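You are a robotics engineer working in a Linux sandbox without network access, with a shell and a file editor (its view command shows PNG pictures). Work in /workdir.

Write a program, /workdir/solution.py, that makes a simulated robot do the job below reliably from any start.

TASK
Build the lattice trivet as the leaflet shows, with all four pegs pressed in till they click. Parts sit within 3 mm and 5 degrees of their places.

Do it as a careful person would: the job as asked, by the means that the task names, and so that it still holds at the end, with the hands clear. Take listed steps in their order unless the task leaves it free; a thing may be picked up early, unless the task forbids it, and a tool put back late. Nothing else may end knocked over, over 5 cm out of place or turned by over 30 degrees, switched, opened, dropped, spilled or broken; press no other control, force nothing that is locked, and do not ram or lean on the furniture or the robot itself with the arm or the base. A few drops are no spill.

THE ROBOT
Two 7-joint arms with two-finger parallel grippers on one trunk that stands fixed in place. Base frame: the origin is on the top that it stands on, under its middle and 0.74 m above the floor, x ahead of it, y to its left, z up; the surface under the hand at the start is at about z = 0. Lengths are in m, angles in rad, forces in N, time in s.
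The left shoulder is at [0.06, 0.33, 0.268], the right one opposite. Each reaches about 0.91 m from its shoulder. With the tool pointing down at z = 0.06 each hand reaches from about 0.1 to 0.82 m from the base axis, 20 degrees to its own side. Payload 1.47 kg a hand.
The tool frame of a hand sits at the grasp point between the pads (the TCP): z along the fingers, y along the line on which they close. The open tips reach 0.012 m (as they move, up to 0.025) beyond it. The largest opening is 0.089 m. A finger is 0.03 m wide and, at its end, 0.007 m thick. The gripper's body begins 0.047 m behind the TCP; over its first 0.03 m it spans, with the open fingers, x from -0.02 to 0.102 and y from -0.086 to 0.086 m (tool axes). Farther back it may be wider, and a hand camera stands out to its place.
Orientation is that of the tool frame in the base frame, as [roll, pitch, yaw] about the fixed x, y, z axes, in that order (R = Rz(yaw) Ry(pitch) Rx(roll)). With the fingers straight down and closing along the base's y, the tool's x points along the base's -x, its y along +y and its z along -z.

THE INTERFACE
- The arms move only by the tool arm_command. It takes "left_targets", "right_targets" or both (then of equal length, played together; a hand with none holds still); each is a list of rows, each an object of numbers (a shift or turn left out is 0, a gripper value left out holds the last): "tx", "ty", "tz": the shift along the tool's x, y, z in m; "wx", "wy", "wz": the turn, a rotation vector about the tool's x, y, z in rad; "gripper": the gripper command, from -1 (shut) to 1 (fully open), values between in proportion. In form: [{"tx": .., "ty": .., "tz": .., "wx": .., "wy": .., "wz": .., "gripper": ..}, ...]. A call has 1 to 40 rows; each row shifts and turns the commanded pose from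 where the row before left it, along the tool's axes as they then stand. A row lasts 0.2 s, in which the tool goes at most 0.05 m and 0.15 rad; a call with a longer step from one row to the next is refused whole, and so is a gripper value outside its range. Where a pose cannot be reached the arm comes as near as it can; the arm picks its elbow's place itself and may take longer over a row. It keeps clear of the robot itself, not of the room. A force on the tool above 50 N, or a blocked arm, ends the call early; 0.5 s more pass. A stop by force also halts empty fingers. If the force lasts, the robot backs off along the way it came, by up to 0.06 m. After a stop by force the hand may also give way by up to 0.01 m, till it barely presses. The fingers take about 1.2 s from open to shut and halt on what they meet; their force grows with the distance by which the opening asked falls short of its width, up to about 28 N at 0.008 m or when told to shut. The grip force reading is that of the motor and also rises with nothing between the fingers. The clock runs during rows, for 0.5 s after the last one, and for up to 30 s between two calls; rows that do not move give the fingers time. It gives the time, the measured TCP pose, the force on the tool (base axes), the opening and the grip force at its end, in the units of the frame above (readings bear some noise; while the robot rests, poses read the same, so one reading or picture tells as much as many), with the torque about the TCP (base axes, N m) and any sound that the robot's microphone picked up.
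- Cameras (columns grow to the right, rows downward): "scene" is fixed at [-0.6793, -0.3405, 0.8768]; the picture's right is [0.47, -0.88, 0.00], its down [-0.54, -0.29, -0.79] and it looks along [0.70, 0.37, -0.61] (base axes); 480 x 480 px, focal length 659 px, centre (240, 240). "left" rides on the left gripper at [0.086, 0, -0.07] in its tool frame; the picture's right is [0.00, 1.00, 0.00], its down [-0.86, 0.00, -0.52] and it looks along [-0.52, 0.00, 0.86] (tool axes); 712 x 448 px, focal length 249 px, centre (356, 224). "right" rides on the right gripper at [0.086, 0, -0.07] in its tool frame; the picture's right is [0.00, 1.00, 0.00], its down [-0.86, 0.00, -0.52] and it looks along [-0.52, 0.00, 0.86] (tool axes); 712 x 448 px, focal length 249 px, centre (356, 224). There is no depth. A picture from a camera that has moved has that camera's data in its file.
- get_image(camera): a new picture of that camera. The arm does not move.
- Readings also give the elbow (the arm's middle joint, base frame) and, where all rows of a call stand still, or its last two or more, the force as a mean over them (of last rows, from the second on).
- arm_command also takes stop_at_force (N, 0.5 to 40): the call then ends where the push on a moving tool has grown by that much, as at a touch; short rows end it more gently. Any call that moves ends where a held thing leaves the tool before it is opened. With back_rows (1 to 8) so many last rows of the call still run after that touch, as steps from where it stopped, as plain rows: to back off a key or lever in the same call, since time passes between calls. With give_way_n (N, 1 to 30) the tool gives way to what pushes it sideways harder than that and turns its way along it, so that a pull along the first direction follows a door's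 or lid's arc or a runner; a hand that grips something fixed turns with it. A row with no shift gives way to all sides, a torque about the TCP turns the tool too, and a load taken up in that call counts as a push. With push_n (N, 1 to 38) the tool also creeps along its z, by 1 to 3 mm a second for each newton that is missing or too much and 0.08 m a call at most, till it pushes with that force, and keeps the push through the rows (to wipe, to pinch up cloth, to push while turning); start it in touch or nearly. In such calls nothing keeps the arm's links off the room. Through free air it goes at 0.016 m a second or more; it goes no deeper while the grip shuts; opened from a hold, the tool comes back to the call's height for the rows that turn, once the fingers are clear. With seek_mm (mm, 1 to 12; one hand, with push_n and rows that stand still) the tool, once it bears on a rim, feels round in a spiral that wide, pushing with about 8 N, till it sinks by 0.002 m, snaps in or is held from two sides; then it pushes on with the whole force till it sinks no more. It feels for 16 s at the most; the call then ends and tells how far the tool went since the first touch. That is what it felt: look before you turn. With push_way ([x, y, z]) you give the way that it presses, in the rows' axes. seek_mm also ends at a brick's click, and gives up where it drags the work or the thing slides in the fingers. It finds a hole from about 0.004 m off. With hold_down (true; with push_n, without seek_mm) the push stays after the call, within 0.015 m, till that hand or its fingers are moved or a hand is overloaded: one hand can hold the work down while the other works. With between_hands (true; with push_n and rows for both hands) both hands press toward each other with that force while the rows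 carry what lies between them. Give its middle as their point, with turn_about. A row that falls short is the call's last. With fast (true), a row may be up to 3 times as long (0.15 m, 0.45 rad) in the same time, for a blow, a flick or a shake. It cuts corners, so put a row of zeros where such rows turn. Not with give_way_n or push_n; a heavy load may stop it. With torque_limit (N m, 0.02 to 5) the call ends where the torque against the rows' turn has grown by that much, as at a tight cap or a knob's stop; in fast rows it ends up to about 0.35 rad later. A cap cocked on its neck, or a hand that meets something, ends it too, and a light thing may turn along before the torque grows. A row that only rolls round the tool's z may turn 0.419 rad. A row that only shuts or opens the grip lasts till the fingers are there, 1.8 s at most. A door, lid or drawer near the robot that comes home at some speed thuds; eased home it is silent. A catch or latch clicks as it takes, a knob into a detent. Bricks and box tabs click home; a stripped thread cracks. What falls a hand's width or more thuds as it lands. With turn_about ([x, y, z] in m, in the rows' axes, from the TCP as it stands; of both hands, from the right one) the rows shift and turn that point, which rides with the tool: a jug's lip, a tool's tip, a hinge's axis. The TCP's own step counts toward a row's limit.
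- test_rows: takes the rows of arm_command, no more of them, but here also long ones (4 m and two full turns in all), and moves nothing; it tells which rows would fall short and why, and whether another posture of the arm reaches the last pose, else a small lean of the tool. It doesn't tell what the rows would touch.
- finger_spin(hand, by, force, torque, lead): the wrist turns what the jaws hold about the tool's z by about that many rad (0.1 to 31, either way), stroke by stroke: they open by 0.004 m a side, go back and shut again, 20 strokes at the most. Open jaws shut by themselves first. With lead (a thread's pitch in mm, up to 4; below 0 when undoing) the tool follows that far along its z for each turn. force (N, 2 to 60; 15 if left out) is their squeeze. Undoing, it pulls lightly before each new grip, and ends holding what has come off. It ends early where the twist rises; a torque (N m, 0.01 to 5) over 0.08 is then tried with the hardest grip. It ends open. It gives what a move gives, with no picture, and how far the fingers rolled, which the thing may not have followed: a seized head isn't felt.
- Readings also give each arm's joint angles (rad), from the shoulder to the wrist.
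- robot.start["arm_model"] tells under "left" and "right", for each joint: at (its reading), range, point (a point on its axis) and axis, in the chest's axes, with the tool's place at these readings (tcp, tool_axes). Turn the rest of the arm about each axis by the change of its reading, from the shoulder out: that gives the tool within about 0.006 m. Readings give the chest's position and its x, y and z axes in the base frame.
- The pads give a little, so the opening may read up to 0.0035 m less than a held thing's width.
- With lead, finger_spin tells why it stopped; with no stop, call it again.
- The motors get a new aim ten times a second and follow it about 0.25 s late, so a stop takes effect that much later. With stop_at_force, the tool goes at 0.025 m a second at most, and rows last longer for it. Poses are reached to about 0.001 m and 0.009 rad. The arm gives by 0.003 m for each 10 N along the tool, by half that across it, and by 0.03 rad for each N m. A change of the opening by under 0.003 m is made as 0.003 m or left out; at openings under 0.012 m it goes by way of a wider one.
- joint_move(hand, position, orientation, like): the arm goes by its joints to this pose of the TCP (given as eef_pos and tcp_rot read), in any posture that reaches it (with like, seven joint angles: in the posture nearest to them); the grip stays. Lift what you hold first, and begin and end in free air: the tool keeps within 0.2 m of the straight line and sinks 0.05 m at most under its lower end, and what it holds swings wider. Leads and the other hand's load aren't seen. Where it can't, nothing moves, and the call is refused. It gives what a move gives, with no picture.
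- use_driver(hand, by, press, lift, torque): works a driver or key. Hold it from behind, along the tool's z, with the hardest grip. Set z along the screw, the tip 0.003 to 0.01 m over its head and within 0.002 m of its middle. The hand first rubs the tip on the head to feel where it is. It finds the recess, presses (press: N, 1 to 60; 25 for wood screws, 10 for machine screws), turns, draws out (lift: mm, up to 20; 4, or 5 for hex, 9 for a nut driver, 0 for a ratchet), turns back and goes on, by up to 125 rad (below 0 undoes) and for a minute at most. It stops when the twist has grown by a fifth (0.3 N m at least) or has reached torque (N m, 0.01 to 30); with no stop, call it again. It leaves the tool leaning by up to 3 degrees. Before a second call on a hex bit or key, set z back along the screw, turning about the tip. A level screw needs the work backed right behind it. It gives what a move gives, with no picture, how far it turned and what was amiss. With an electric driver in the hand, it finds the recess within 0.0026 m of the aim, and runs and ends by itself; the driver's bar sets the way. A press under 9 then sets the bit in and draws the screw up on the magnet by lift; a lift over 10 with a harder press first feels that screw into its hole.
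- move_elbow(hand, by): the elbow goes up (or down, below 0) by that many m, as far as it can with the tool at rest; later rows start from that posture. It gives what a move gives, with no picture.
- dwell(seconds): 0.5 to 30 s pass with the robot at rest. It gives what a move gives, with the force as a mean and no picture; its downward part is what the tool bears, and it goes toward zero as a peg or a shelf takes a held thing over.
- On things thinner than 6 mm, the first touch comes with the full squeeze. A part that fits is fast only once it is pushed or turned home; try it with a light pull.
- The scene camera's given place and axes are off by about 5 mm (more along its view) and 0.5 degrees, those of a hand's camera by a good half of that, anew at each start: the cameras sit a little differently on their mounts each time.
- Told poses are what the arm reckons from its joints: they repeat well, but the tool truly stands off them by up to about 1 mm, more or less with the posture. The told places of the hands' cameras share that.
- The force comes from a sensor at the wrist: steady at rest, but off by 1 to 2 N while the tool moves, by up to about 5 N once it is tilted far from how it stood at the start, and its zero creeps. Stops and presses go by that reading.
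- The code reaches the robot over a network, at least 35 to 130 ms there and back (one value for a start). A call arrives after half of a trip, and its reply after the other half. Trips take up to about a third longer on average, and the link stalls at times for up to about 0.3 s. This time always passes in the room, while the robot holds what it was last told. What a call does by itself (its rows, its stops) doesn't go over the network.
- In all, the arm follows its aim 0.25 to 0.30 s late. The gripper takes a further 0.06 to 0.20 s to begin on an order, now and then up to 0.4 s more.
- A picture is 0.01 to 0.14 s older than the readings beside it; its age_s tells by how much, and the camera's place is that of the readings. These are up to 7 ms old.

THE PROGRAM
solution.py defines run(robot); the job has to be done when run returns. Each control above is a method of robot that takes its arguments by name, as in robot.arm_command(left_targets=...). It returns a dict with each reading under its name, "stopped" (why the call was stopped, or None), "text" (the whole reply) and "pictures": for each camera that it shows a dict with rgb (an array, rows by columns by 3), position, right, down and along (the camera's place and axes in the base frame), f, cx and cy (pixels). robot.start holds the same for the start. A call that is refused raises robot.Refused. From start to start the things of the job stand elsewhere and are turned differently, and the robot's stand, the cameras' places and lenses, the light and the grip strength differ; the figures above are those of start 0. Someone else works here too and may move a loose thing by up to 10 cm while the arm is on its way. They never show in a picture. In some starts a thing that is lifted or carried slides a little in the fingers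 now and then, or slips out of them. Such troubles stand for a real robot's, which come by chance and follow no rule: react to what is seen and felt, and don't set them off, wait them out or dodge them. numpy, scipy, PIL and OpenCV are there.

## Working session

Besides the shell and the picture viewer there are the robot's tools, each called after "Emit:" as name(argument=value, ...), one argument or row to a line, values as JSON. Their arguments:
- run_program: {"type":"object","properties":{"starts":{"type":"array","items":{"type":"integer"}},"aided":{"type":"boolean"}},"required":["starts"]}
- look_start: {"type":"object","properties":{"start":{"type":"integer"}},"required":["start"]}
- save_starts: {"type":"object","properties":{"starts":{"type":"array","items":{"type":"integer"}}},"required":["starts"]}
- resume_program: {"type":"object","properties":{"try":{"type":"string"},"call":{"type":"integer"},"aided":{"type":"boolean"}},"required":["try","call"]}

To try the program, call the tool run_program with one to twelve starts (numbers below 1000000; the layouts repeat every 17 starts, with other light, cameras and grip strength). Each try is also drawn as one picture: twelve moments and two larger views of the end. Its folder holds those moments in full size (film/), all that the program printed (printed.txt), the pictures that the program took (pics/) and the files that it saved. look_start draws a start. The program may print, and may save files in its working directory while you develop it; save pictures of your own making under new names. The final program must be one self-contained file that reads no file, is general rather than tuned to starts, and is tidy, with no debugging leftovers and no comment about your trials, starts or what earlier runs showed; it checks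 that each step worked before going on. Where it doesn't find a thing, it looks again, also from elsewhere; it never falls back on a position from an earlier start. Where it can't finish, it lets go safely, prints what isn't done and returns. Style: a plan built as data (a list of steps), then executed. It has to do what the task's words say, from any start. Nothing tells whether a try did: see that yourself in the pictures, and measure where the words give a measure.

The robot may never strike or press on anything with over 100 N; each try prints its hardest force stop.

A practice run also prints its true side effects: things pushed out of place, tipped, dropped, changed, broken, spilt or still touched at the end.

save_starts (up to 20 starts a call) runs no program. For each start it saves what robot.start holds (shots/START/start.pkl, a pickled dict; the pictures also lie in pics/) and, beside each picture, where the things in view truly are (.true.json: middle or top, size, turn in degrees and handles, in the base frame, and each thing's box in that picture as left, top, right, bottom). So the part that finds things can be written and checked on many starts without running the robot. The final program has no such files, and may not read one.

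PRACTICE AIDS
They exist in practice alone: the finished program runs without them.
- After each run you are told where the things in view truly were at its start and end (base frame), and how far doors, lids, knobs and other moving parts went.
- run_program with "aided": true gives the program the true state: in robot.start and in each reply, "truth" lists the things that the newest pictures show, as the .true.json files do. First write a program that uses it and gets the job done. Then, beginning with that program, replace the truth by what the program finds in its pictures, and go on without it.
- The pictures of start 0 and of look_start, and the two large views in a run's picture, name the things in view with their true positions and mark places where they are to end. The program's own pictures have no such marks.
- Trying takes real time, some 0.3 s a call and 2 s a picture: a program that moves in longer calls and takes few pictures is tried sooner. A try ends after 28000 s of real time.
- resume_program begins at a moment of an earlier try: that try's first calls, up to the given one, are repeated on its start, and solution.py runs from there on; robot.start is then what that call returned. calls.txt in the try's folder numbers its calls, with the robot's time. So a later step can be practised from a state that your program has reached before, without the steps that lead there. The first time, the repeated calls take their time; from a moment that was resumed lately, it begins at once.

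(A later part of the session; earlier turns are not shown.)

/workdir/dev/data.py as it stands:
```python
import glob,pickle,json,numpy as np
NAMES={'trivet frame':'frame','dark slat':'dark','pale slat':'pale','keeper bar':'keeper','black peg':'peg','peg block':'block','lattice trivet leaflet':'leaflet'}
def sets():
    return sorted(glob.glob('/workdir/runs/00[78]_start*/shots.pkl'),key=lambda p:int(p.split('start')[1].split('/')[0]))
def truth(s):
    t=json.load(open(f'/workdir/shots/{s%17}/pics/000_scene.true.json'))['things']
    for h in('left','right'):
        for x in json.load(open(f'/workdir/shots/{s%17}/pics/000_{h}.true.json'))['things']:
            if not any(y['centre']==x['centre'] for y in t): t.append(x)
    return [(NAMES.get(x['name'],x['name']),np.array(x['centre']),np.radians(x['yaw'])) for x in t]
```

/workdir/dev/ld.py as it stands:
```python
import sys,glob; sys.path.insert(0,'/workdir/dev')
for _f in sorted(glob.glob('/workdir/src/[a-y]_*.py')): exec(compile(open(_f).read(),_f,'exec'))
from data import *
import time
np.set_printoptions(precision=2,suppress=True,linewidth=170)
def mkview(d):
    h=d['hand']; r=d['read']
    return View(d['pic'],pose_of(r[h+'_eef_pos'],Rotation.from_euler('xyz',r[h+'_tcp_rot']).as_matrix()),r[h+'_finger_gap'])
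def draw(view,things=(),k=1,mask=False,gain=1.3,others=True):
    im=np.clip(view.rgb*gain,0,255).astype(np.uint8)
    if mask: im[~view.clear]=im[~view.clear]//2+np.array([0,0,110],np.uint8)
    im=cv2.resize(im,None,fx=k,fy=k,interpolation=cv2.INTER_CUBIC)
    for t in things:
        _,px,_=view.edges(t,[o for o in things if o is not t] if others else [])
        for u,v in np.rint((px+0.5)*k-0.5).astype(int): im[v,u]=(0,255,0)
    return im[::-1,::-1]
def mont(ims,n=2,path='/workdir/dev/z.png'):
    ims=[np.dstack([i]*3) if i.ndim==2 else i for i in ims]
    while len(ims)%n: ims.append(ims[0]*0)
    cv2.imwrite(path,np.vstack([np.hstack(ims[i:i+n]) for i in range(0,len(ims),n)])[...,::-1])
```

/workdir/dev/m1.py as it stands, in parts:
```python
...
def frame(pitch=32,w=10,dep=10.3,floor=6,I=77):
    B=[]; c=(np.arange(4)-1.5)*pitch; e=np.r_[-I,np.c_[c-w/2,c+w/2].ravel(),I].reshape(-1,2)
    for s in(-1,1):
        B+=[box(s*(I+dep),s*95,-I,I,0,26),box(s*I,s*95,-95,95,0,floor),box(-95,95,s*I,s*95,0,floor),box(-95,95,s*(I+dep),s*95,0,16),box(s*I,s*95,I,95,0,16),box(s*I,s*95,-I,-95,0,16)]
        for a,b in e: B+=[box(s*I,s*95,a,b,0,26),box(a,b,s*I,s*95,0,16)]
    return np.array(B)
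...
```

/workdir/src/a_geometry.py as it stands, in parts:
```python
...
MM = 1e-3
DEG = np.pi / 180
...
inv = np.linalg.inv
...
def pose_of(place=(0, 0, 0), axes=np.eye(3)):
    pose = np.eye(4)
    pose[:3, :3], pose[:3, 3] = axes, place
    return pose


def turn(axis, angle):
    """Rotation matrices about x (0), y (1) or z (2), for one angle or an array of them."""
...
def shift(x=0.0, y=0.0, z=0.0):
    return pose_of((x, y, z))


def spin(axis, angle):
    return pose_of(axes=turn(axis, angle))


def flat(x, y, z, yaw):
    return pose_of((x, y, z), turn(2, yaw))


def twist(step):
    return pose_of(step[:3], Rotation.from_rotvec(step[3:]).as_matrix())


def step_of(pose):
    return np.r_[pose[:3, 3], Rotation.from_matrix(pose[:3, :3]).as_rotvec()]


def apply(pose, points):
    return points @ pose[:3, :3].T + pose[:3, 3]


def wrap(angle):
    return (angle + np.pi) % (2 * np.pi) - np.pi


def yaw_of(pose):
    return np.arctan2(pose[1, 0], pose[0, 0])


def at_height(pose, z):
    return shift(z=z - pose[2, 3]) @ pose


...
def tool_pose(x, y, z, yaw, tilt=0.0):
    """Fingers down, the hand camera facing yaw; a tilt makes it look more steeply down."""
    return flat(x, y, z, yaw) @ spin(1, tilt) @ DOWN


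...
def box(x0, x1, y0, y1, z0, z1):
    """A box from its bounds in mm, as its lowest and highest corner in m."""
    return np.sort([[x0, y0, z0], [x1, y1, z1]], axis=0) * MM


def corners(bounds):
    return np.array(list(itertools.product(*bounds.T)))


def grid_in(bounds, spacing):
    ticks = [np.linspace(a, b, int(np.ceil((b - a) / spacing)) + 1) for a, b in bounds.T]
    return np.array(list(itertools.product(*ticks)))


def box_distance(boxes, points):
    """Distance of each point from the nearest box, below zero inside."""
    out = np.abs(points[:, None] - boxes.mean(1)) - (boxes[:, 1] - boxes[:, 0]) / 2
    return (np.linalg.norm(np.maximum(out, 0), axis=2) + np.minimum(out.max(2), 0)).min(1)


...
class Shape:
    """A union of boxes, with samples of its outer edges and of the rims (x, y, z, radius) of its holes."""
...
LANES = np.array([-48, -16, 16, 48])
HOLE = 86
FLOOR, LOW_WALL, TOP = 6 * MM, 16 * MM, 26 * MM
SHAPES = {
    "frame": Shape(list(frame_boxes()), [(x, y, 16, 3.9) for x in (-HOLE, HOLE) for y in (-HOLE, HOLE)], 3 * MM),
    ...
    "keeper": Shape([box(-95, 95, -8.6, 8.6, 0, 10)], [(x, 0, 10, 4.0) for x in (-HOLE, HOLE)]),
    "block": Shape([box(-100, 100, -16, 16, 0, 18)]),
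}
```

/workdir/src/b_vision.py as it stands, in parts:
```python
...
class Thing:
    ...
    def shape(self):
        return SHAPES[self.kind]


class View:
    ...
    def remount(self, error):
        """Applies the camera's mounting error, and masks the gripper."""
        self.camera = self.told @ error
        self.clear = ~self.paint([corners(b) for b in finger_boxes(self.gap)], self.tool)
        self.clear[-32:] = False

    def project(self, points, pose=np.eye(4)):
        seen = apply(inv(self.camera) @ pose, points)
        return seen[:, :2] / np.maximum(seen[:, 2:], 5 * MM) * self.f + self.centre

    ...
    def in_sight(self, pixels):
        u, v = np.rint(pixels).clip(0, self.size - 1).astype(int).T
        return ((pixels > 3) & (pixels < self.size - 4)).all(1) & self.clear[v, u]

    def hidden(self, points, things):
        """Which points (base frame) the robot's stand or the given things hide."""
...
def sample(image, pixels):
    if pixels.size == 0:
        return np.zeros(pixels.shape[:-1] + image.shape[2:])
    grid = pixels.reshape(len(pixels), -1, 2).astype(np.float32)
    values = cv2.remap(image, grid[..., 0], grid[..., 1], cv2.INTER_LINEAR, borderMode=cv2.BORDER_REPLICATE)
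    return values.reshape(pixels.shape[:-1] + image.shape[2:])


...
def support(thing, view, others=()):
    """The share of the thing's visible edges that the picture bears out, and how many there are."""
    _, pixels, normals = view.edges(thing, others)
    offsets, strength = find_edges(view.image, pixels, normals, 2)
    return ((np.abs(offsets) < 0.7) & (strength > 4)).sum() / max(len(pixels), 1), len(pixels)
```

View /workdir/dev/z.png

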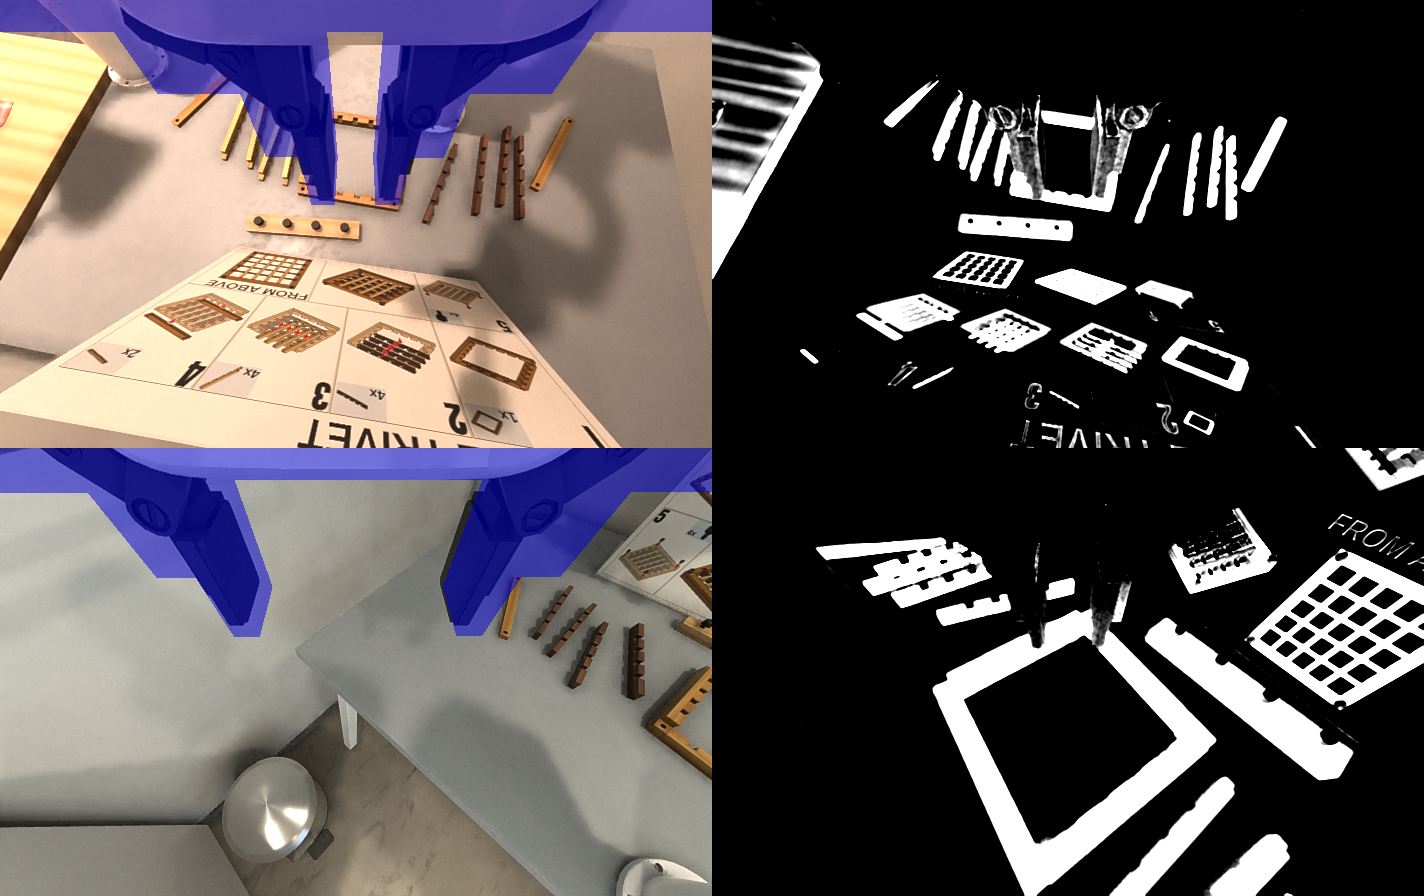

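```bash
cd /workdir && cat > src/c_finding.py <<'E'


# ---------------------------------------------------------------- finding things

CELL = 3 * MM
TABLE_AREA = np.array([[-0.2, -0.5], [0.8, 0.8]])


def table_map(views, area, z, layer):
    """What most views agree on at height z over the area, for a layer of the pictures (0 to 1)."""
    x, y = np.meshgrid(*(np.arange(a, b, CELL) for a, b in area.T))
    points = np.column_stack([x.ravel(), y.ravel(), np.full(x.size, z)])
    votes = np.full((len(views), len(points)), 2, np.float32)
    for vote, view in zip(votes, views):
        pixels = view.project(points)
        ray = points - view.camera[:3, 3]
        seen = view.in_sight(pixels) & (np.hypot(ray[:, 0], ray[:, 1]) < -1.8 * ray[:, 2])
        vote[:] = sample(layer(view), pixels.reshape(*x.shape, 2)).ravel()
        seen[seen & (vote < 0.5)] &= ~view.hidden(points[seen & (vote < 0.5)], ())
        vote[~seen] = 2
    votes.sort(axis=0)
    count = (votes < 2).sum(0)
    return np.where(count > 0, votes[count // 4, np.arange(len(points))], 0.2).astype(np.float32).reshape(x.shape)


def footprint_peaks(evidence, area, footprint, least):
    """The places and turns at which a footprint (boxes) stands out in a table map, best first."""
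    reach = int(np.linalg.norm(np.abs(footprint).max((0, 1))[:2]) / CELL) + 6
    x, y = np.meshgrid(*[np.arange(-reach, reach + 1) * CELL] * 2)
    distance = box_distance(footprint + [[0, 0, -1], [0, 0, 1]], np.c_[x.ravel(), y.ravel(), 0 * x.ravel()])
    inner, outer = distance < 0, (distance > 4 * MM) & (distance < 12 * MM)
    kernel = (inner / inner.sum() - outer / outer.sum()).reshape(x.shape).astype(np.float32)
    yaws = np.arange(0, 180, 3)
    scores = np.array([cv2.filter2D(evidence, -1, cv2.warpAffine(
        kernel, cv2.getRotationMatrix2D((reach, reach), -float(yaw), 1), x.shape), borderType=cv2.BORDER_CONSTANT)
        for yaw in yaws])
    best = scores.max(0)
    rows, columns = np.nonzero((best >= cv2.dilate(best, np.ones((11, 11)))) & (best > least))
    return [(best[r, c], flat(*(area[0] + np.array([c, r]) * CELL), 0, yaws[scores[:, r, c].argmax()] * DEG))
            for r, c in sorted(zip(rows, columns), key=lambda at: -best[at])]


def is_dark_wood(thing, view):
    """The dark wood is redder than the rest of the kit, in any light."""
    pixels = view.project(grid_in(thing.shape.bounds * (0.8, 0, 0) + (0, 0, 9 * MM), 3 * MM), thing.pose)
    pixels = pixels[view.in_sight(pixels) & (sample(view.wood, pixels) > 0.9)]
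    if len(pixels) < 5:
        return None
    plain = view.log[view.clear & (view.wood == 0)][::20]
    red, green, blue = (sample(view.log, pixels) - np.median(plain - plain[:, 1:2], axis=0)).T
    return np.median(red - green) > 0.46 * np.median(red - blue)


def best_views(thing, views):
    """The views that show most of the thing, from near and from above."""
    def worth(view):
        ray = apply(inv(thing.pose), view.camera[:3, 3])
        points = thing.shape.points[::7]
        seen = view.in_sight(view.project(points, thing.pose)) & ~view.hidden(apply(thing.pose, points), ())
        return seen.mean() ** 4 * abs(view.camera[2, 3]) / np.linalg.norm(ray) ** 2
    return sorted(views, key=worth, reverse=True)


def find_wood(views, kinds, area=TABLE_AREA):
    """Finds the wooden things of these kinds that stand on the table."""
    evidence = table_map(views, area, 9 * MM, lambda view: view.wood)
    guesses = []
    for kind in kinds:
        for score, pose in footprint_peaks(evidence, area, SHAPES[kind].boxes, 0.4)[:20]:
            for yaw in (0, np.pi / 2) if kind == "frame" else (0,):
                guess, checks = Thing(kind, pose @ spin(2, yaw)), []
                for view in best_views(guess, views)[:2]:
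                    if kind == "frame" or is_dark_wood(guess, view) == (kind == "dark"):
                        thing = fit(guess, [view], COARSE[2:] + FINE[:3], ON_TABLE)
                        checks.append((support(thing, view)[0], thing))
                if checks:
                    guesses.append((np.mean([c[0] for c in checks]), score, checks[0][1]))
    return guesses


def mounting_error(frame, views):
    """A hand camera's mounting error, from the frame as it is seen from several sides."""
    seen = [inv(view.camera) @ fit(frame, [view], COARSE + FINE, AFLOAT * (1, 1, 2, 1, 1, 1)).pose for view in views]

    def misses(x):
        place = frame.pose @ flat(x[6], x[7], x[8], x[9])
        each = [step_of(inv(place) @ view.told @ twist(x[:6]) @ pose) / np.repeat([0.7 * MM, 0.15 * DEG], 3)
                for view, pose in zip(views, seen)]
        return np.concatenate(each + [x[:6] / np.repeat([4 * MM, 0.5 * DEG], 3), [place[2, 3] / MM]])

    x = least_squares(misses, np.zeros(10), x_scale=MM, loss="soft_l1", f_scale=2).x
    return twist(x[:6]), Thing("frame", frame.pose @ flat(*x[6:])), misses(x)
E
cat > dev/t2.py <<'E'
from ld import *
for p in sets():
    s=int(p.split('start')[1].split('/')[0]); S=pickle.load(open(p,'rb')); tr=truth(s)
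    if len(sys.argv)>1 and str(s) not in sys.argv[1].split(','): continue
    t0=time.time(); V=[mkview(d) for d in S]
    g=sorted(find_wood(V[:2],['frame']),key=lambda g:-g[0]-g[1])
    n,c,y=[t for t in tr if t[0]=='frame'][0]
    print(s,'frame',[(round(a,2),round(float(b),2),round(float(np.linalg.norm(t.pose[:2,3]-c[:2])*1e3)),round(wrap(2*(yaw_of(t.pose)-y))/2/DEG)) for a,b,t in g],round(time.time()-t0,1))
    fr=g[0][2]
    for h in HANDS:
        cal=[v for v,d in zip(V,S) if d['hand']==h and d['tag']=='cal']
        E,f2,m=mounting_error(fr,cal)
        for v,d in zip(V,S):
            if d['hand']==h: v.remount(E)
        print('  ',h,step_of(E)*1e3,(f2.pose[:3,3]-c*[1,1,0])*1e3,round(wrap(2*(yaw_of(f2.pose)-y))/2/DEG,1),'miss',np.abs(m[:-7]).max().round(1),[round(support(fit(f2,[v],FINE,AFLOAT),v)[0],2) for v in cal])
    t0=time.time(); g=find_wood(V,['dark','pale','keeper','block']); out=[]
    for a,b,t in sorted(g,key=lambda g:-g[0]):
        n,c,y=min(tr,key=lambda x:np.linalg.norm(x[1][:2]-t.pose[:2,3])+0.03*(x[0]=='peg'))
        d=np.linalg.norm(c[:2]-t.pose[:2,3])*1e3
        out.append(f"{t.kind[0]}{'' if n==t.kind else '!'+n[0]}:{a:.2f}/{b:.2f}/{d:.0f}")
    print('  ',round(time.time()-t0,1),' '.join(out[:22]))
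E
python dev/t2.py
```

```text
0 frame [(np.float64(0.83), 0.78, 3, 0), (np.float64(0.52), 0.78, 6, -90)] 1.0
   left [-2.02  0.35  4.46  4.68 -1.75 -0.13] [0.02 0.37 0.2 ] 0.4 miss 3.7 [np.float64(0.93), np.float64(0.88), np.float64(0.93)]
   right [ 0.75  1.36 -0.61 -3.7  -4.79 -2.86] [-0.04 -0.87 -0.08] 0.4 miss 4.0 [np.float64(0.88), np.float64(0.9), np.float64(0.91)]
   4.0 k:0.97/0.99/1 p:0.95/0.69/1 b!p:0.94/0.93/25 k:0.94/0.80/2 p:0.93/0.67/1 p:0.88/0.57/2 d:0.87/0.96/0 d:0.84/0.93/1 d:0.83/0.94/2 p:0.82/0.76/1 b!p:0.75/0.72/13 d:0.65/0.92/1 b!p:0.52/0.55/20 p!p:0.52/0.51/14 b!k:0.50/0.70/18 k!f:0.48/0.87/86 p!k:0.47/0.51/2 k!f:0.46/0.89/86 p!f:0.46/0.55/93 p!f:0.46/0.55/93 k!f:0.46/0.89/86 d:0.45/0.48/95
1 frame [(np.float64(0.85), 0.63, 3, 0), (np.float64(0.55), 0.63, 5, 90)] 0.9
   left [ 0.49 -0.51  0.42  4.02  1.51  0.57] [-0.31  0.38  0.04] 0.0 miss 1.4 [np.float64(0.9), np.float64(0.88), np.float64(0.92)]
   right [-2.23 -2.48 -0.18  1.29 -3.05 -0.65] [0.57 0.6  0.07] 0.0 miss 1.6 [np.float64(0.85), np.float64(0.88), np.float64(0.9)]
   4.0 k:0.99/0.98/0 k:0.89/0.82/1 p:0.89/0.76/0 p:0.88/0.72/2 d:0.87/0.91/2 d:0.86/0.96/1 b!p:0.83/0.95/25 d:0.80/0.94/0 p:0.77/0.84/1 p:0.71/0.59/2 d:0.68/0.93/0 p!k:0.56/0.64/15 k!f:0.49/0.89/87 p!l:0.49/0.50/173 k!f:0.48/0.89/86 k!f:0.48/0.89/86 b!k:0.45/0.62/10 k!p:0.45/0.87/11 k!p:0.45/0.85/6 b!f:0.44/0.64/79 k!p:0.44/0.87/71 b!p:0.43/0.50/19
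2 frame [(np.float64(0.88), 0.71, 2, 0), (np.float64(0.59), 0.71, 2, -90)] 0.8
   left [-0.36 -0.98 -0.15  1.08  1.62  1.12] [-0.29 -1.05  0.02] 0.4 miss 0.8 [np.float64(0.9), np.float64(0.91), np.float64(0.93)]
   right [ 1.68  0.69  4.14 -5.16  4.86  1.97] [ 0.2  -0.37  0.17] 0.2 miss 1.6 [np.float64(0.88), np.float64(0.86), np.float64(0.84)]
   3.7 k:0.93/0.99/1 p:0.87/0.68/1 p:0.87/0.60/1 d:0.86/0.92/1 d:0.80/0.92/2 k:0.78/0.86/14 p:0.76/0.49/2 p:0.74/0.50/1 d:0.72/0.91/1 d:0.71/0.91/1 b!p:0.70/0.92/24 k!p:0.61/0.87/10 p!k:0.52/0.67/11 p:0.49/0.52/68 b!f:0.47/0.60/79 b!k:0.47/0.61/14 p!l:0.46/0.54/180 p!k:0.46/0.54/13 b!f:0.46/0.66/81 p!f:0.45/0.52/92 k!p:0.45/0.55/21 k!f:0.45/0.87/86
3 frame [(np.float64(0.91), 0.73, 3, -1), (np.float64(0.57), 0.73, 3, 90)] 0.8
   left [-2.67 -1.14 -1.22  0.94 -2.64 -0.2 ] [ 0.64  1.32 -0.03] -0.4 miss 1.4 [np.float64(0.91), np.float64(0.88), np.float64(0.94)]
   right [-2.61 -1.13  4.12 -1.89 -2.59 -0.31] [ 1.26 -0.04  0.23] -0.2 miss 1.8 [np.float64(0.86), np.float64(0.87), np.float64(0.9)]
   3.8 k:0.91/0.82/2 p:0.91/0.76/2 p:0.91/0.64/2 k:0.89/0.99/1 d:0.89/0.92/2 d:0.88/0.93/2 d:0.88/0.94/1 p:0.86/0.52/2 b!p:0.79/0.91/25 d:0.73/0.95/2 p!k:0.58/0.65/10 p!k:0.56/0.65/10 k!f:0.50/0.85/86 k!f:0.49/0.87/85 k!d:0.49/0.89/82 b!k:0.48/0.66/8 p!f:0.48/0.51/92 k!p:0.46/0.87/10 k!f:0.46/0.88/86 b!f:0.45/0.70/78 k!p:0.44/0.85/6 b!f:0.44/0.65/81
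4 frame [(np.float64(0.91), 0.72, 4, 0), (np.float64(0.61), 0.72, 5, -90)] 0.8
   left [-1.36 -1.39  1.46  2.75 -0.49  0.04] [ 0.68 -0.18  0.12] 0.0 miss 2.3 [np.float64(0.88), np.float64(0.9), np.float64(0.94)]
   right [-3.59 -4.11  3.66  3.33  1.81  2.66] [-0.39 -0.24  0.3 ] 0.2 miss 1.9 [np.float64(0.92), np.float64(0.92), np.float64(0.89)]
   3.8 p:0.92/0.73/1 d:0.92/0.93/1 k:0.91/0.99/1 d:0.89/0.92/1 d:0.89/0.95/2 p:0.88/0.46/1 b!p:0.87/0.93/25 p:0.84/0.67/1 k:0.84/0.75/3 d:0.66/0.89/1 p!k:0.58/0.62/9 k!p:0.56/0.54/46 k!f:0.54/0.88/86 p!f:0.53/0.62/93 k!p:0.52/0.87/10 b!f:0.50/0.60/79 p:0.50/0.51/57 p:0.48/0.51/71 k!f:0.46/0.87/87 k!f:0.46/0.89/86 b!p:0.45/0.66/71 k!p:0.44/0.58/9
5 frame [(np.float64(0.83), 0.78, 2, 0), (np.float64(0.6), 0.78, 3, -90)] 0.8
   left [-2.81 -1.23  0.26  0.7   5.29  4.26] [-0.79  0.48  0.05] 0.1 miss 1.1 [np.float64(0.89), np.float64(0.89), np.float64(0.9)]
   right [ 1.05 -0.61  0.21 -0.17  2.29  0.69] [-0.88  0.38  0.03] 0.5 miss 1.1 [np.float64(0.87), np.float64(0.89), np.float64(0.88)]
   3.7 k:0.94/0.99/1 p:0.91/0.57/2 d:0.87/0.92/3 b!p:0.86/0.89/24 p:0.86/0.67/2 p:0.83/0.56/1 d:0.78/0.94/2 k:0.75/0.85/1 d:0.73/0.92/1 d:0.73/0.93/1 p!k:0.57/0.64/9 p!k:0.53/0.53/10 k!f:0.50/0.88/86 b!f:0.49/0.59/78 p!d:0.49/0.58/83 k!p:0.49/0.85/11 k!p:0.48/0.56/20 b!d:0.47/0.62/76 p:0.47/0.51/78 k!p:0.46/0.83/83 k!f:0.44/0.86/87 p:0.43/0.50/81
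6 frame [(np.float64(0.91), 0.75, 2, 0), (np.float64(0.59), 0.75, 2, 90), (np.float64(0.44), 0.44, 58, 0), (np.float64(0.42), 0.44, 51, -90)] 1.0
   left [ 0.95  1.67  1.62  3.29 -0.82 -1.07] [-0.54  0.71  0.03] -0.0 miss 2.1 [np.float64(0.91), np.float64(0.89), np.float64(0.93)]
   right [-0.27 -2.6  -0.19  1.92  0.54  0.45] [0.76 0.64 0.07] 0.2 miss 2.8 [np.float64(0.89), np.float64(0.91), np.float64(0.89)]
   3.6 k:0.93/0.98/0 p:0.93/0.64/2 p:0.89/0.82/1 k:0.89/0.77/3 d:0.88/0.90/0 d:0.87/0.92/1 b!p:0.84/0.93/24 p:0.83/0.57/1 d:0.81/0.94/0 d:0.80/0.95/0 k!p:0.63/0.84/8 k!d:0.53/0.88/78 k!f:0.53/0.88/85 k!f:0.52/0.87/87 k!p:0.52/0.45/42 b!f:0.47/0.64/80 b!p:0.47/0.69/52 k!f:0.46/0.72/95 p:0.46/0.51/48 b!f:0.45/0.51/84 b!f:0.44/0.63/79 p!f:0.44/0.54/92
7 frame [(np.float64(0.84), 0.8, 4, 0), (np.float64(0.48), 0.8, 5, -90)] 0.7
   left [-2.34  0.12  6.12  2.87  4.22  3.64] [-1.32  0.35  0.26] 0.2 miss 2.0 [np.float64(0.92), np.float64(0.87), np.float64(0.93)]
   right [-0.56 -1.38 -1.41 -0.6   0.83  0.96] [-0.29  0.9  -0.03] -0.7 miss 2.5 [np.float64(0.91), np.float64(0.92), np.float64(0.91)]
   3.6 k:0.92/0.88/3 p:0.90/0.54/1 d:0.89/0.91/2 p:0.88/0.65/2 p:0.87/0.49/2 d:0.86/0.92/3 k:0.85/0.96/2 b!p:0.81/0.92/24 p:0.75/0.49/25 d:0.72/0.93/1 p:0.71/0.82/2 d:0.69/0.92/2 k!f:0.57/0.90/85 k:0.54/0.70/52 p!l:0.53/0.54/238 k!f:0.51/0.89/87 p!k:0.51/0.81/10 b!f:0.49/0.60/78 k!f:0.48/0.89/87 b!d:0.47/0.64/79 b!f:0.46/0.59/80 p!d:0.44/0.55/71
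9 frame [(np.float64(0.9), 0.74, 1, 0), (np.float64(0.52), 0.74, 3, 90), (np.float64(0.41), 0.41, 65, 0), (np.float64(0.39), 0.41, 67, 90)] 1.0
   left [-1.04 -0.37 -0.09  1.36  2.17  1.72] [ 1.   -0.26  0.01] -0.5 miss 1.5 [np.float64(0.88), np.float64(0.87), np.float64(0.91)]
   right [ 2.32 -1.4   0.7  -2.17  0.24 -0.94] [-0.11 -0.61  0.08] -0.3 miss 1.1 [np.float64(0.87), np.float64(0.9), np.float64(0.87)]
   3.5 k:0.90/0.99/1 d:0.89/0.92/0 k:0.88/0.66/3 d:0.88/0.90/1 p:0.88/0.73/1 d:0.86/0.91/0 b!p:0.84/0.90/25 p:0.83/0.64/1 p:0.77/0.47/2 d:0.63/0.93/1 b!k:0.61/0.56/10 p!k:0.53/0.66/6 k!p:0.50/0.86/11 k!p:0.49/0.86/8 b!k:0.48/0.62/10 p!k:0.47/0.66/9 p!d:0.47/0.51/70 b!f:0.47/0.58/80 k!f:0.44/0.85/86 b!d:0.43/0.66/76 k!p:0.43/0.86/59 k!f:0.43/0.87/87
12 frame [(np.float64(0.91), 0.5, 2, 0), (np.float64(0.61), 0.5, 2, 90), (np.float64(0.49), 0.48, 44, 0), (np.float64(0.35), 0.48, 45, 90)] 0.9
   left [ 0.41  1.56 -2.74  2.86 -1.39 -0.91] [-0.11  0.72 -0.19] 0.1 miss 1.1 [np.float64(0.88), np.float64(0.79), np.float64(0.89)]
   right [-2.07 -0.61  2.67  5.65 -1.99 -0.18] [ 0.29 -0.06  0.16] -0.1 miss 0.7 [np.float64(0.88), np.float64(0.89), np.float64(0.88)]
   3.7 d:0.93/0.90/0 b!p:0.92/0.94/25 k:0.92/0.83/5 d:0.87/0.88/2 p:0.86/0.80/2 p:0.85/0.92/1 k:0.84/0.98/1 d:0.84/0.69/1 d:0.79/0.77/2 p:0.77/0.74/1 p:0.62/0.71/2 k!p:0.53/0.89/43 p!k:0.47/0.54/13 p!k:0.46/0.60/303 k!f:0.46/0.90/87 b!f:0.46/0.68/80 b!p:0.44/0.52/22 p!k:0.44/0.65/340 k!p:0.44/0.86/10 p!k:0.43/0.67/10 b!p:0.43/0.52/22 b!f:0.43/0.71/79
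```

```bash
cd /workdir && cat >> src/c_finding.py <<'E'


def raised_points(views):
    """Points that stand clear above the table, from features that two views share."""
    sift, matcher = cv2.SIFT_create(contrastThreshold=0.02), cv2.BFMatcher()
    features = []
    for view in views:
        keys, marks = sift.detectAndCompute(cv2.cvtColor(view.rgb, cv2.COLOR_RGB2GRAY), view.clear.astype(np.uint8))
        if len(keys) > 10:
            lens = np.array([[view.f, 0, view.centre[0]], [0, view.f, view.centre[1]], [0, 0, 1]])
            features.append((view, lens @ inv(view.camera)[:3], np.array([key.pt for key in keys]), marks))
    found = [np.zeros((0, 3))]
    for (one, lens1, at1, marks1), (two, lens2, at2, marks2) in itertools.combinations(features, 2):
        pairs = np.array([(a.queryIdx, a.trainIdx) for a, b in matcher.knnMatch(marks1, marks2, 2)
                          if a.distance < 0.8 * b.distance])
        if len(pairs) and np.linalg.norm((one.camera - two.camera)[:3, 3]) > 0.07:
            at1, at2 = at1[pairs[:, 0]], at2[pairs[:, 1]]
            points = cv2.triangulatePoints(lens1, lens2, at1.T, at2.T)
            points = (points[:3] / points[3]).T
            miss = np.abs(one.project(points) - at1).max(1) + np.abs(two.project(points) - at2).max(1)
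            inside = ((points[:, :2] > TABLE_AREA[0]) & (points[:, :2] < TABLE_AREA[1])).all(1)
            found.append(points[(miss < 3) & inside & (points[:, 2] > 0.04) & (points[:, 2] < 0.3)])
    return np.vstack(found)


def find_leaflet(views):
    """The leaning board that carries the leaflet, or None."""
    points = raised_points(views)
    best = (14, None, None)
    for yaw in np.arange(0, 360, 2) * DEG:
        axes = turn(2, yaw) @ turn(0, LEAN)
        depth = points @ axes[:, 2]
        near = np.abs(depth[:, None] - depth) < 6 * MM
        if len(points) and near.sum(1).max() > best[0]:
            best = (near.sum(1).max(), axes, points[near[near.sum(1).argmax()]])
    _, axes, points = best
    if axes is None:
        return None
    along, _, out = (points @ axes).T
    middle = axes[:, 0] * np.percentile(along, (2, 98)).mean() + axes[:, 2] * np.median(out)
    return Thing("leaflet", pose_of(middle - axes[:, 1] * middle[2] / axes[2, 1], axes))
E
python - <<'E'
s=open('/workdir/src/a_geometry.py').read()
s=s.replace('''    "block": Shape([box(-100, 100, -16, 16, 0, 18)]),
''','''    "block": Shape([box(-100, 100, -16, 16, 0, 18)]),
    "leaflet": Shape([box(-230, 230, 0, 300, -40, 0)], spacing=20 * MM),
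''').replace("HOLE = 86\n","HOLE = 86\nLEAN = 63 * DEG\n")
open('/workdir/src/a_geometry.py','w').write(s)
E
cat > dev/t3.py <<'E'
from ld import *
for p in sets():
    s=int(p.split('start')[1].split('/')[0]); S=pickle.load(open(p,'rb')); tr=truth(s)
    t0=time.time(); V=[mkview(d) for d in S if d['tag']=='over']
    P=raised_points(V); L=find_leaflet(V)
    n,c,y=[t for t in tr if t[0]=='leaflet'][0]
    print(s,len(P),(inv(flat(*c[:2],0,y))@L.pose)[:3,3]*1e3,round(wrap(yaw_of(L.pose)-y)/DEG),round(time.time()-t0,1))
E
python dev/t3.py; cat dev/kin0.py | head -30
```

```text
0 32 [-32.63 -98.8    0.  ] -1 0.8
1 47 [  8.11 -91.99   0.  ] 2 0.8
2 76 [-21.33 -94.78   0.  ] -1 0.7
3 36 [-12.72 -94.26  -0.  ] 0 0.7
4 42 [-10.41 -93.67   0.  ] 1 0.6
5 81 [ -8.33 -91.42  -0.  ] 0 0.8
6 60 [-10.2  -94.88   0.  ] 0 0.7
7 57 [-10.97 -92.54   0.  ] 2 0.8
9 68 [ -7.35 -92.97   0.  ] 0 0.7
import sys; sys.path.insert(0,'dev')
from fit0 import *
class Kin:
    def __init__(s,m,chest):
        s.at=np.array(m['at']); s.lo,s.hi=np.array(m['range']).T
        s.pt=np.array(m['point'])+chest; s.ax=np.array(m['axis']); s.ax/=np.linalg.norm(s.ax,axis=1,keepdims=True)
        s.tool=T(np.array(m['tcp'])+chest,Rot.from_matrix(np.array(m['tool_axes']).T).as_matrix())
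    def fk(s,q):
        M=np.eye(4); pts=[];axs=[]
        for p,a,d in zip(s.pt,s.ax,q-s.at):
            pts.append(ap(M,p)); axs.append(M[:3,:3]@a)
            R=Rot.from_rotvec(a*d).as_matrix(); M=M@T(p-R@p,R)
        return M@s.tool,np.array(pts),np.array(axs)
if __name__=='__main__':
    np.set_printoptions(precision=4,suppress=True,linewidth=150)
    for st in (0,5):
        d=pickle.load(open(f'shots/{st}/start.pkl','rb'))
        for h in('left','right'):
            k=Kin(d['arm_model'][h],np.array(d['chest position']))
            M,p,a=k.fk(np.zeros(7)); print(h); print(M[:3]); print(np.c_[p,a])
    ims=[]
    for st in (0,3,9,12,14,2):
        d=pickle.load(open(f'shots/{st}/start.pkl','rb')); p=d['pictures']['scene']; im=cv2.resize(p['rgb'],None,fx=1.1,fy=1.1)
        for (x,y,r,zs) in ((0,0,0.05,(0,0.04,0.08)),(0,0,0.02,(0.2,0.3,0.4,0.5,0.6)),(0.06,0.33,0.063,(0,)),(0.06,0.33,0.045,(0.1,0.2)),(0.06,-0.33,0.063,(0,))):
            for z in zs:
                a=np.linspace(0,2*np.pi,30); P=np.c_[x+r*np.cos(a),y+r*np.sin(a),np.full(30,z)]
                uv=proj(ap(inv(camT(p)),P),p['f'],0,(240,240))*1.1
                cv2.polylines(im,[uv.astype(np.int32)],True,(255,0,0))
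        ims.append(im)
    cv2.imwrite('dev/z.png',np.vstack([np.hstack(ims[:3]),np.hstack(ims[3:])])[...,::-1])Traceback (most recent call last):
  File "/workdir/dev/t3.py", line 7, in <module>
    print(s,len(P),(inv(flat(*c[:2],0,y))@L.pose)[:3,3]*1e3,round(wrap(yaw_of(L.pose)-y)/DEG),round(time.time()-t0,1))
                                          ^^^^^^
AttributeError: 'NoneType' object has no attribute 'pose'
```

```bash
cd /workdir && cat > src/d_kinematics.py <<'E'


# ---------------------------------------------------------------- the arms' reach and room

SHOULDER_Z = 0.268
UPPER_ARM, FOREARM, WRIST = np.array([[0.0525, 0, 0.293], [-0.0776, 0, 0.3426], [-0.076, 0, 0.2468]])
LOWEST = np.array([-3.054, -2.024, -3.054, -0.052, -3.054, -1.658, -3.054])
HIGHEST = np.array([3.054, 2.059, 3.054, 3.159, 3.054, 3.106, 3.054])
MIRROR = {"left": np.array([-1, 1, -1, 1, -1, 1, -1]), "right": np.ones(7)}
FIXED = np.vstack([STAND, COLUMNS, [box(-20, 140, y - 80, y + 80, 200, 340) for y in (-330, 330)],
                   [box(0, 120, y - 60, y + 60, 0, 15) for y in (-330, 330)]])
GRIPPER = np.vstack([grid_in(bounds, 30 * MM) for bounds in (
    box(30, 102, -30, 30, -107, -47), box(-25, 25, -75, 75, -107, -47), box(-15, 15, -25, 25, -35, 25),
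    box(-40, 40, -40, 40, -250, -130))])


def postures(hand, tool):
    """Joint angles that put the tool at a pose, sampled along the arm's self-motion."""
    a7 = np.linspace(-3.05, 3.05, 163)
    wrist_axes = tool[:3, :3] @ turn(2, np.pi - a7)
    back = np.einsum("nji,nj->ni", wrist_axes, np.r_[BASES[hand], SHOULDER_Z] - tool[:3, 3] + wrist_axes @ WRIST)
    upper, fore = np.linalg.norm(UPPER_ARM), np.linalg.norm(FOREARM)
    found = []
    with np.errstate(invalid="ignore"):
        a4 = np.arccos(((back ** 2).sum(1) - upper ** 2 - fore ** 2) / (2 * upper * fore))
        a4 += np.arcsin(UPPER_ARM[0] / upper) - np.arcsin(FOREARM[0] / fore)
        back4 = -(turn(1, -a4) @ UPPER_ARM + FOREARM)
        for side in (1, -1):
            a6 = side * np.arccos(back4[:, 2] / np.hypot(back[:, 0], back[:, 2])) - np.arctan2(back[:, 0], back[:, 2])
            back5 = np.einsum("nij,nj->ni", turn(1, a6), back)
            a5 = np.arctan2(back4[:, 1], back4[:, 0]) - np.arctan2(back5[:, 1], back5[:, 0])
            axes = wrist_axes @ turn(1, -a6) @ turn(2, -a5) @ turn(1, -a4)
            for s in (1, -1):
                found.append(np.c_[np.arctan2(s * axes[:, 1, 2], s * axes[:, 0, 2]), s * np.arccos(axes[:, 2, 2]),
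                                   np.arctan2(s * axes[:, 2, 1], -s * axes[:, 2, 0]), a4, wrap(a5), wrap(a6), a7])
    joints = np.vstack(found) * MIRROR[hand]
    return joints[((joints > LOWEST) & (joints < HIGHEST)).all(1)]


def strain(joints):
    """How far postures are from the plain one, with the elbow up and no joint near its end."""
    margin = np.minimum(joints - LOWEST, HIGHEST - joints)
    return joints[..., 2] ** 2 + joints[..., 4] ** 2 + 30 * (np.maximum(0, 0.35 - margin) ** 2).sum(-1)


def arm_points(hand, joints):
    """Points on the middle line of the arm, from the elbow to the wrist."""
    a = joints * MIRROR[hand]
    axes = turn(2, a[0]) @ turn(1, a[1]) @ turn(2, a[2])
    elbow = np.r_[BASES[hand], SHOULDER_Z] + axes @ UPPER_ARM
    axes = axes @ turn(1, a[3])
    return np.vstack([elbow, np.linspace(elbow + axes[:, 0] * FOREARM[0], elbow + axes @ FOREARM, 6)])
E
cat > dev/t4.py <<'E'
from ld import *
for s in range(17):
    tr=truth(s); n,c,y=[t for t in tr if t[0]=='leaflet'][0]
    L=flat(*c[:2],0,y)@shift(y=-0.094)@spin(0,LEAN); out=[]
    for k,c,y in tr:
        if k not in('dark','pale','keeper'): continue
        res=[]
        for h,fl,off in itertools.product(HANDS,(0,np.pi),(0,-.032,.032,-.06,.06)):
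            T=flat(*c[:2],0.035,y+fl)@shift(off)@DOWN; q=postures(h,T)
            if not len(q): continue
            st=strain(q); q=q[st.argmin()]; P=apply(T,GRIPPER); A=arm_points(h,q)
            cl=min(box_distance(FIXED,P).min(),box_distance(SHAPES['leaflet'].boxes,apply(inv(L),P)).min(),box_distance(FIXED,A).min()-0.045)
            res.append((st.min()+abs(off)*15+max(0,0.03-cl)*100,h[0],off*1e3,st.min(),cl*1e3))
        res.sort()
        if res[0][0]>0.4: out.append(f'{k}{c[:2]}: '+' | '.join(f'{r[1]} {r[2]:.0f} s{r[3]:.1f} c{r[4]:.0f}' for r in res[:3]))
    print(s,'\n   '.join(out))
E
python dev/t4.py
```

```text
0 pale[0.14 0.05]: r -60 s0.1 c30 | r 60 s0.0 c26 | l 60 s0.0 c26
1 pale[0.08 0.08]: r 0 s0.0 c-7 | r 0 s0.0 c-7 | r -32 s0.0 c-7
2 pale[ 0.09 -0.13]: l 0 s0.0 c25 | l -32 s0.0 c34 | l 32 s0.0 c27
   keeper[-0.01 -0.13]: l 60 s0.0 c0 | l -60 s0.0 c-2 | l 32 s0.0 c-10
3 pale[ 0.09 -0.12]: l -32 s0.0 c48 | l 0 s0.0 c25 | l -60 s0.0 c36
   keeper[ 0.04 -0.15]: l 32 s0.0 c14 | l 0 s0.0 c5 | l 0 s0.0 c4
4 keeper[ 0.1  -0.22]: l -60 s0.0 c25 | l 60 s0.0 c17 | l -32 s0.1 c10
5 
6 pale[0.16 0.03]: l -32 s0.0 c31 | r -32 s0.1 c31 | r 32 s0.0 c28
   pale[ 0.11 -0.01]: l -60 s0.0 c45 | r -60 s0.2 c45 | l -32 s0.0 c18
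   pale[ 0.09 -0.11]: l -32 s0.0 c45 | l 0 s0.0 c23 | l -60 s0.0 c36
   keeper[ 0.08 -0.2 ]: l -32 s0.0 c25 | l 32 s0.0 c10 | l 60 s0.0 c10
7 pale[0.15 0.07]: r -60 s0.0 c43 | r 60 s0.0 c43 | l -60 s0.0 c43
   keeper[ 0.07 -0.16]: l 32 s0.0 c35 | l -32 s0.0 c35 | l 0 s0.0 c21
8 keeper[ 0.06 -0.22]: l -32 s0.0 c-1 | l 60 s0.0 c0 | l 32 s0.0 c-5
9 pale[ 0.15 -0.04]: l -32 s0.0 c56 | l 0 s0.0 c24 | r 0 s0.0 c24
   keeper[-0.01 -0.1 ]: l -60 s0.0 c-3 | l 60 s0.0 c-4 | r 0 s1.7 c-6
10 pale[ 0.15 -0.02]: l -32 s0.0 c45 | r -32 s0.0 c45 | l -60 s0.0 c72
   keeper[ 0.09 -0.18]: l -32 s0.0 c17 | l 32 s0.0 c15 | l 0 s0.0 c9
11 
12 dark[0.23 0.35]: r 32 s0.0 c46 | r -32 s0.0 c44 | r 0 s0.0 c23
   dark[0.2  0.43]: l 0 s6.1 c17 | l 0 s6.1 c15 | l -60 s2.9 c-20
   dark[0.17 0.47]: l 0 s5.7 c26 | l 0 s5.7 c26 | l 32 s6.3 c16
   dark[0.19 0.5 ]: l 60 s1.0 c-2 | l -60 s1.0 c-2 | l -60 s5.6 c43
   keeper[0.13 0.57]: l 60 s0.7 c39 | l -60 s0.7 c39 | l 32 s1.0 c29
13 pale[0.15 0.08]: l 60 s0.0 c43 | r 60 s0.0 c43 | r -60 s0.0 c43
   pale[0.16 0.  ]: l -32 s0.0 c36 | r -32 s0.1 c36 | l -60 s0.0 c64
   pale[0.11 0.  ]: l -60 s0.0 c29 | r -60 s0.0 c29 | r -32 s0.0 c2Traceback (most recent call last):
  File "/workdir/dev/t4.py", line 3, in <module>
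    tr=truth(s); n,c,y=[t for t in tr if t[0]=='leaflet'][0]
                       ~~~~~~~~~~~~~~~~~~~~~~~~~~~~~~~~~~^^^
IndexError: list index out of range
```

```bash
cd /workdir && cp solution.py dev/survey_old.py && cat src/a_*.py src/b_*.py src/c_*.py src/d_*.py > dev/core.py && cat > dev/exp1.py <<'E'
import pickle
def rpy(T): return [float(v) for v in Rotation.from_matrix(T[:3,:3]).as_euler('xyz')]
def rows_between(A,B,step=0.045,tn=0.14):
    d=inv(A)@B; w=Rotation.from_matrix(d[:3,:3]).as_rotvec(); n=max(1,int(np.ceil(max(np.linalg.norm(d[:3,3])/step,np.linalg.norm(w)/tn))))
    return [dict(zip(('tx','ty','tz','wx','wy','wz'),map(float,np.r_[Rotation.from_rotvec(-w*i/n).apply(d[:3,3])/n,w/n]))) for i in range(n)]
def run(robot):
    last=[robot.start]; shots=[]
    def cur(h): return pose_of(last[0][h+'_eef_pos'],Rotation.from_euler('xyz',last[0][h+'_tcp_rot']).as_matrix())
    def go(h,T,g=None):
        rows=rows_between(cur(h),T)
        if g is not None:
            for r in rows: r['gripper']=g
        last[0]=robot.arm_command(**{h+'_targets':rows}); print('go',np.round(step_of(inv(T)@cur(h))*1e3),last[0]['stopped'])
    def jm(h,T):
        q=postures(h,T); q=q[strain(q).argmin()]
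        last[0]=robot.joint_move(hand=h,position=list(map(float,T[:3,3])),orientation=rpy(T),like=list(q))
    def snap(h):
        r=robot.get_image(camera=h); shots.append(dict(hand=h,pic=r['pictures'][h],read={k:v for k,v in last[0].items() if k not in('pictures','truth','arm_model')}))
    for h in HANDS: go(h,at_height(cur(h),0.36),-0.5)
    jm('right',tool_pose(0.3,-0.36,0.36,150*DEG))
    jm('left',tool_pose(0.25,0.05,0.36,150*DEG))
    go('left',tool_pose(0.22,0.0,0.08,180*DEG,-20*DEG),1); snap('left')
    go('left',tool_pose(0.22,0.0,0.2,180*DEG,0),1); snap('left')
    go('left',tool_pose(0.15,0.12,0.1,220*DEG,-15*DEG),1); snap('left')
    go('left',tool_pose(0.25,0.0,0.04+0.05,180*DEG),-0.5)
    def probe(h,Ts):
        rows=[];A=cur(h)
        for B in Ts: rows+=rows_between(A,B,0.01 if B is Ts[-1] else 0.2,0.14 if B is Ts[-1] else 1); A=B
        r=robot.test_rows(**{h+'_targets':rows}); print(len(rows),r['text'][:420])
    probe('left',[tool_pose(0.25,0,0.04,np.pi),tool_pose(0.0,0,0.04,np.pi)])
    probe('left',[tool_pose(0.25,0,0.04,np.pi*1.4),tool_pose(0.0,0,0.04,np.pi*1.4)])
    probe('left',[tool_pose(0.25,-0.15,0.04,np.pi*0.75),tool_pose(0.06,-0.15,0.04,np.pi*0.75),tool_pose(0.06,-0.33,0.04,np.pi*0.75)])
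    probe('left',[tool_pose(0.25,-0.13,0.04,np.pi*0.7),tool_pose(0.10,-0.13,0.04,np.pi*0.7),tool_pose(-0.1,-0.13,0.04,np.pi*0.7)])
    go('left',tool_pose(0.3,0.2,0.2,180*DEG))
    jm('right',tool_pose(0.25,-0.1,0.36,180*DEG)); go('right',tool_pose(0.25,-0.1,0.1,180*DEG))
    go('left',tool_pose(0.25,0.15,0.16,265*DEG,-55*DEG),1); snap('left')
    go('right',tool_pose(0.25,-0.1,0.1,270*DEG)); snap('left')
    pickle.dump(shots,open('shots.pkl','wb'))
E
cat dev/core.py dev/exp1.py > solution.py
```

```text
(no output)
```

Emit:
run_program(
  starts=[9],
  aided=true,
)

```text
start 9: the program ran to its end; ended at 34 s after 22 calls; force stops 0; side effects: none; picture: runs/009_start9/film.png
truly, at the start (base frame, m): trivet frame middle [0.263, 0.107, 0.013], turned -127.0 degrees; dark slat middle [0.339, 0.242, 0.01], turned -30.0 degrees; pale slat middle [0.183, -0.014, 0.01], turned -38.0 degrees; dark slat middle [0.485, 0.179, 0.01], turned -39.0 degrees; pale slat middle [0.146, -0.037, 0.01], turned -47.0 degrees; dark slat middle [0.464, 0.256, 0.01], turned -48.0 degrees; pale slat middle [0.121, -0.102, 0.01], turned -44.0 degrees; dark slat middle [0.449, 0.355, 0.01], turned -48.0 degrees; pale slat middle [0.093, -0.125, 0.01], turned -43.0 degrees; keeper bar middle [0.583, 0.341, 0.005], turned -23.0 degrees; keeper bar middle [-0.01, -0.097, 0.005], turned -44.0 degrees; black peg middle [0.391, -0.015, 0.019], turned -137.0 degrees; black peg middle [0.354, -0.049, 0.019], turned -137.0 degrees; black peg middle [0.317, -0.083, 0.019], turned -137.0 degrees; black peg middle [0.281, -0.117, 0.019], turned -137.0 degrees; lattice trivet leaflet middle [0.552, -0.087, 0.133], turned -140.0 degrees
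truly, at the end (base frame, m): trivet frame middle [0.263, 0.107, 0.013], turned -127.0 degrees; dark slat middle [0.339, 0.242, 0.01], turned -30.0 degrees; pale slat middle [0.183, -0.014, 0.01], turned -38.0 degrees; dark slat middle [0.485, 0.179, 0.01], turned -39.0 degrees; pale slat middle [0.146, -0.037, 0.01], turned -47.0 degrees; pale slat middle [0.121, -0.102, 0.01], turned -44.0 degrees; pale slat middle [0.093, -0.125, 0.01], turned -43.0 degrees; keeper bar middle [-0.01, -0.097, 0.005], turned -44.0 degrees; black peg middle [0.391, -0.015, 0.019], turned -137.0 degrees; black peg middle [0.354, -0.049, 0.019], turned -137.0 degrees; black peg middle [0.317, -0.083, 0.019], turned -137.0 degrees; black peg middle [0.281, -0.117, 0.019], turned -137.0 degrees; peg block middle [0.336, -0.066, 0.009], turned -137.0 degrees; lattice trivet leaflet middle [0.552, -0.087, 0.133], turned -140.0 degrees
go [-0.  0. -0.  4.  2. -1.] None
go [ 0. -1.  0. -1.  2.  0.] None
go [-0.  0.  0. -1. -2.  2.] None
go [-0. -1. -1. -2.  3. -2.] None
go [-0. -0.  1. -1. -3. -5.] None
go [-1.  1. -0.  1. -5.  7.] None
26 left hand would fall short: row 20, 21, 22, 23, 24, 25, 26 (row 20: the arm would meet the robot's body; short by 0.01 m and 0.0 rad; no clear posture reaches the last pose from here)
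27 left hand would fall short: row 19, 20, 21, 22, 23, 24, 25, 26, 27 (row 19: the arm would meet the robot's body; short by 0.013 m and 0.0 rad; no clear posture reaches the last pose from here)
20 left hand would fall short: row 3, 4, 5, 6, 7, 8, 9, 10, 11, 12, 13, 14, 15, 16, 17, 18, 19, 20 (row 3: the arm would meet the other arm; short by 0.01 m and 0.0 rad; no clear posture reaches the last pose from here)
22 every row is in reach
go [-1. -1. -0. -0.  4. -3.] None
go [ 1. -1. -0. -4.  2.  0.] None
go [-0.  1. -0. -2. -3. -2.] None
go [ 0. -1.  1. -2.  2. -7.] None
```

```bash
cd /workdir && cat > dev/t5.py <<'E'
from ld import *
S=pickle.load(open('runs/009_start9/shots.pkl','rb')); ims=[]
for i,d in enumerate(S):
    v=mkview(d); v.remount(twist(np.array([-1.04,-0.37,-0.09,1.36,2.17,1.72])*1e-3)); im=np.clip(v.rgb*1.6,0,255).astype(np.uint8)
    for b in STAND[:4]:
        c=corners(b); px=v.project(c)
        for a,e in itertools.combinations(range(8),2):
            if (c[a]!=c[e]).sum()==1 and i<3: cv2.line(im,tuple(px[a].astype(int)),tuple(px[e].astype(int)),(255,0,0))
    if i>2:
        r=d['read']; T=pose_of(r['right_eef_pos'],Rotation.from_euler('xyz',r['right_tcp_rot']).as_matrix())
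        for u,w in v.project(GRIPPER,T).astype(int): cv2.circle(im,(u,w),1,(255,0,0))
    ims.append(im[::-1,::-1])
mont(ims[:3]+ims[4:]+ims[3:4])
E
python dev/t5.py
```

```text
(no output)
```

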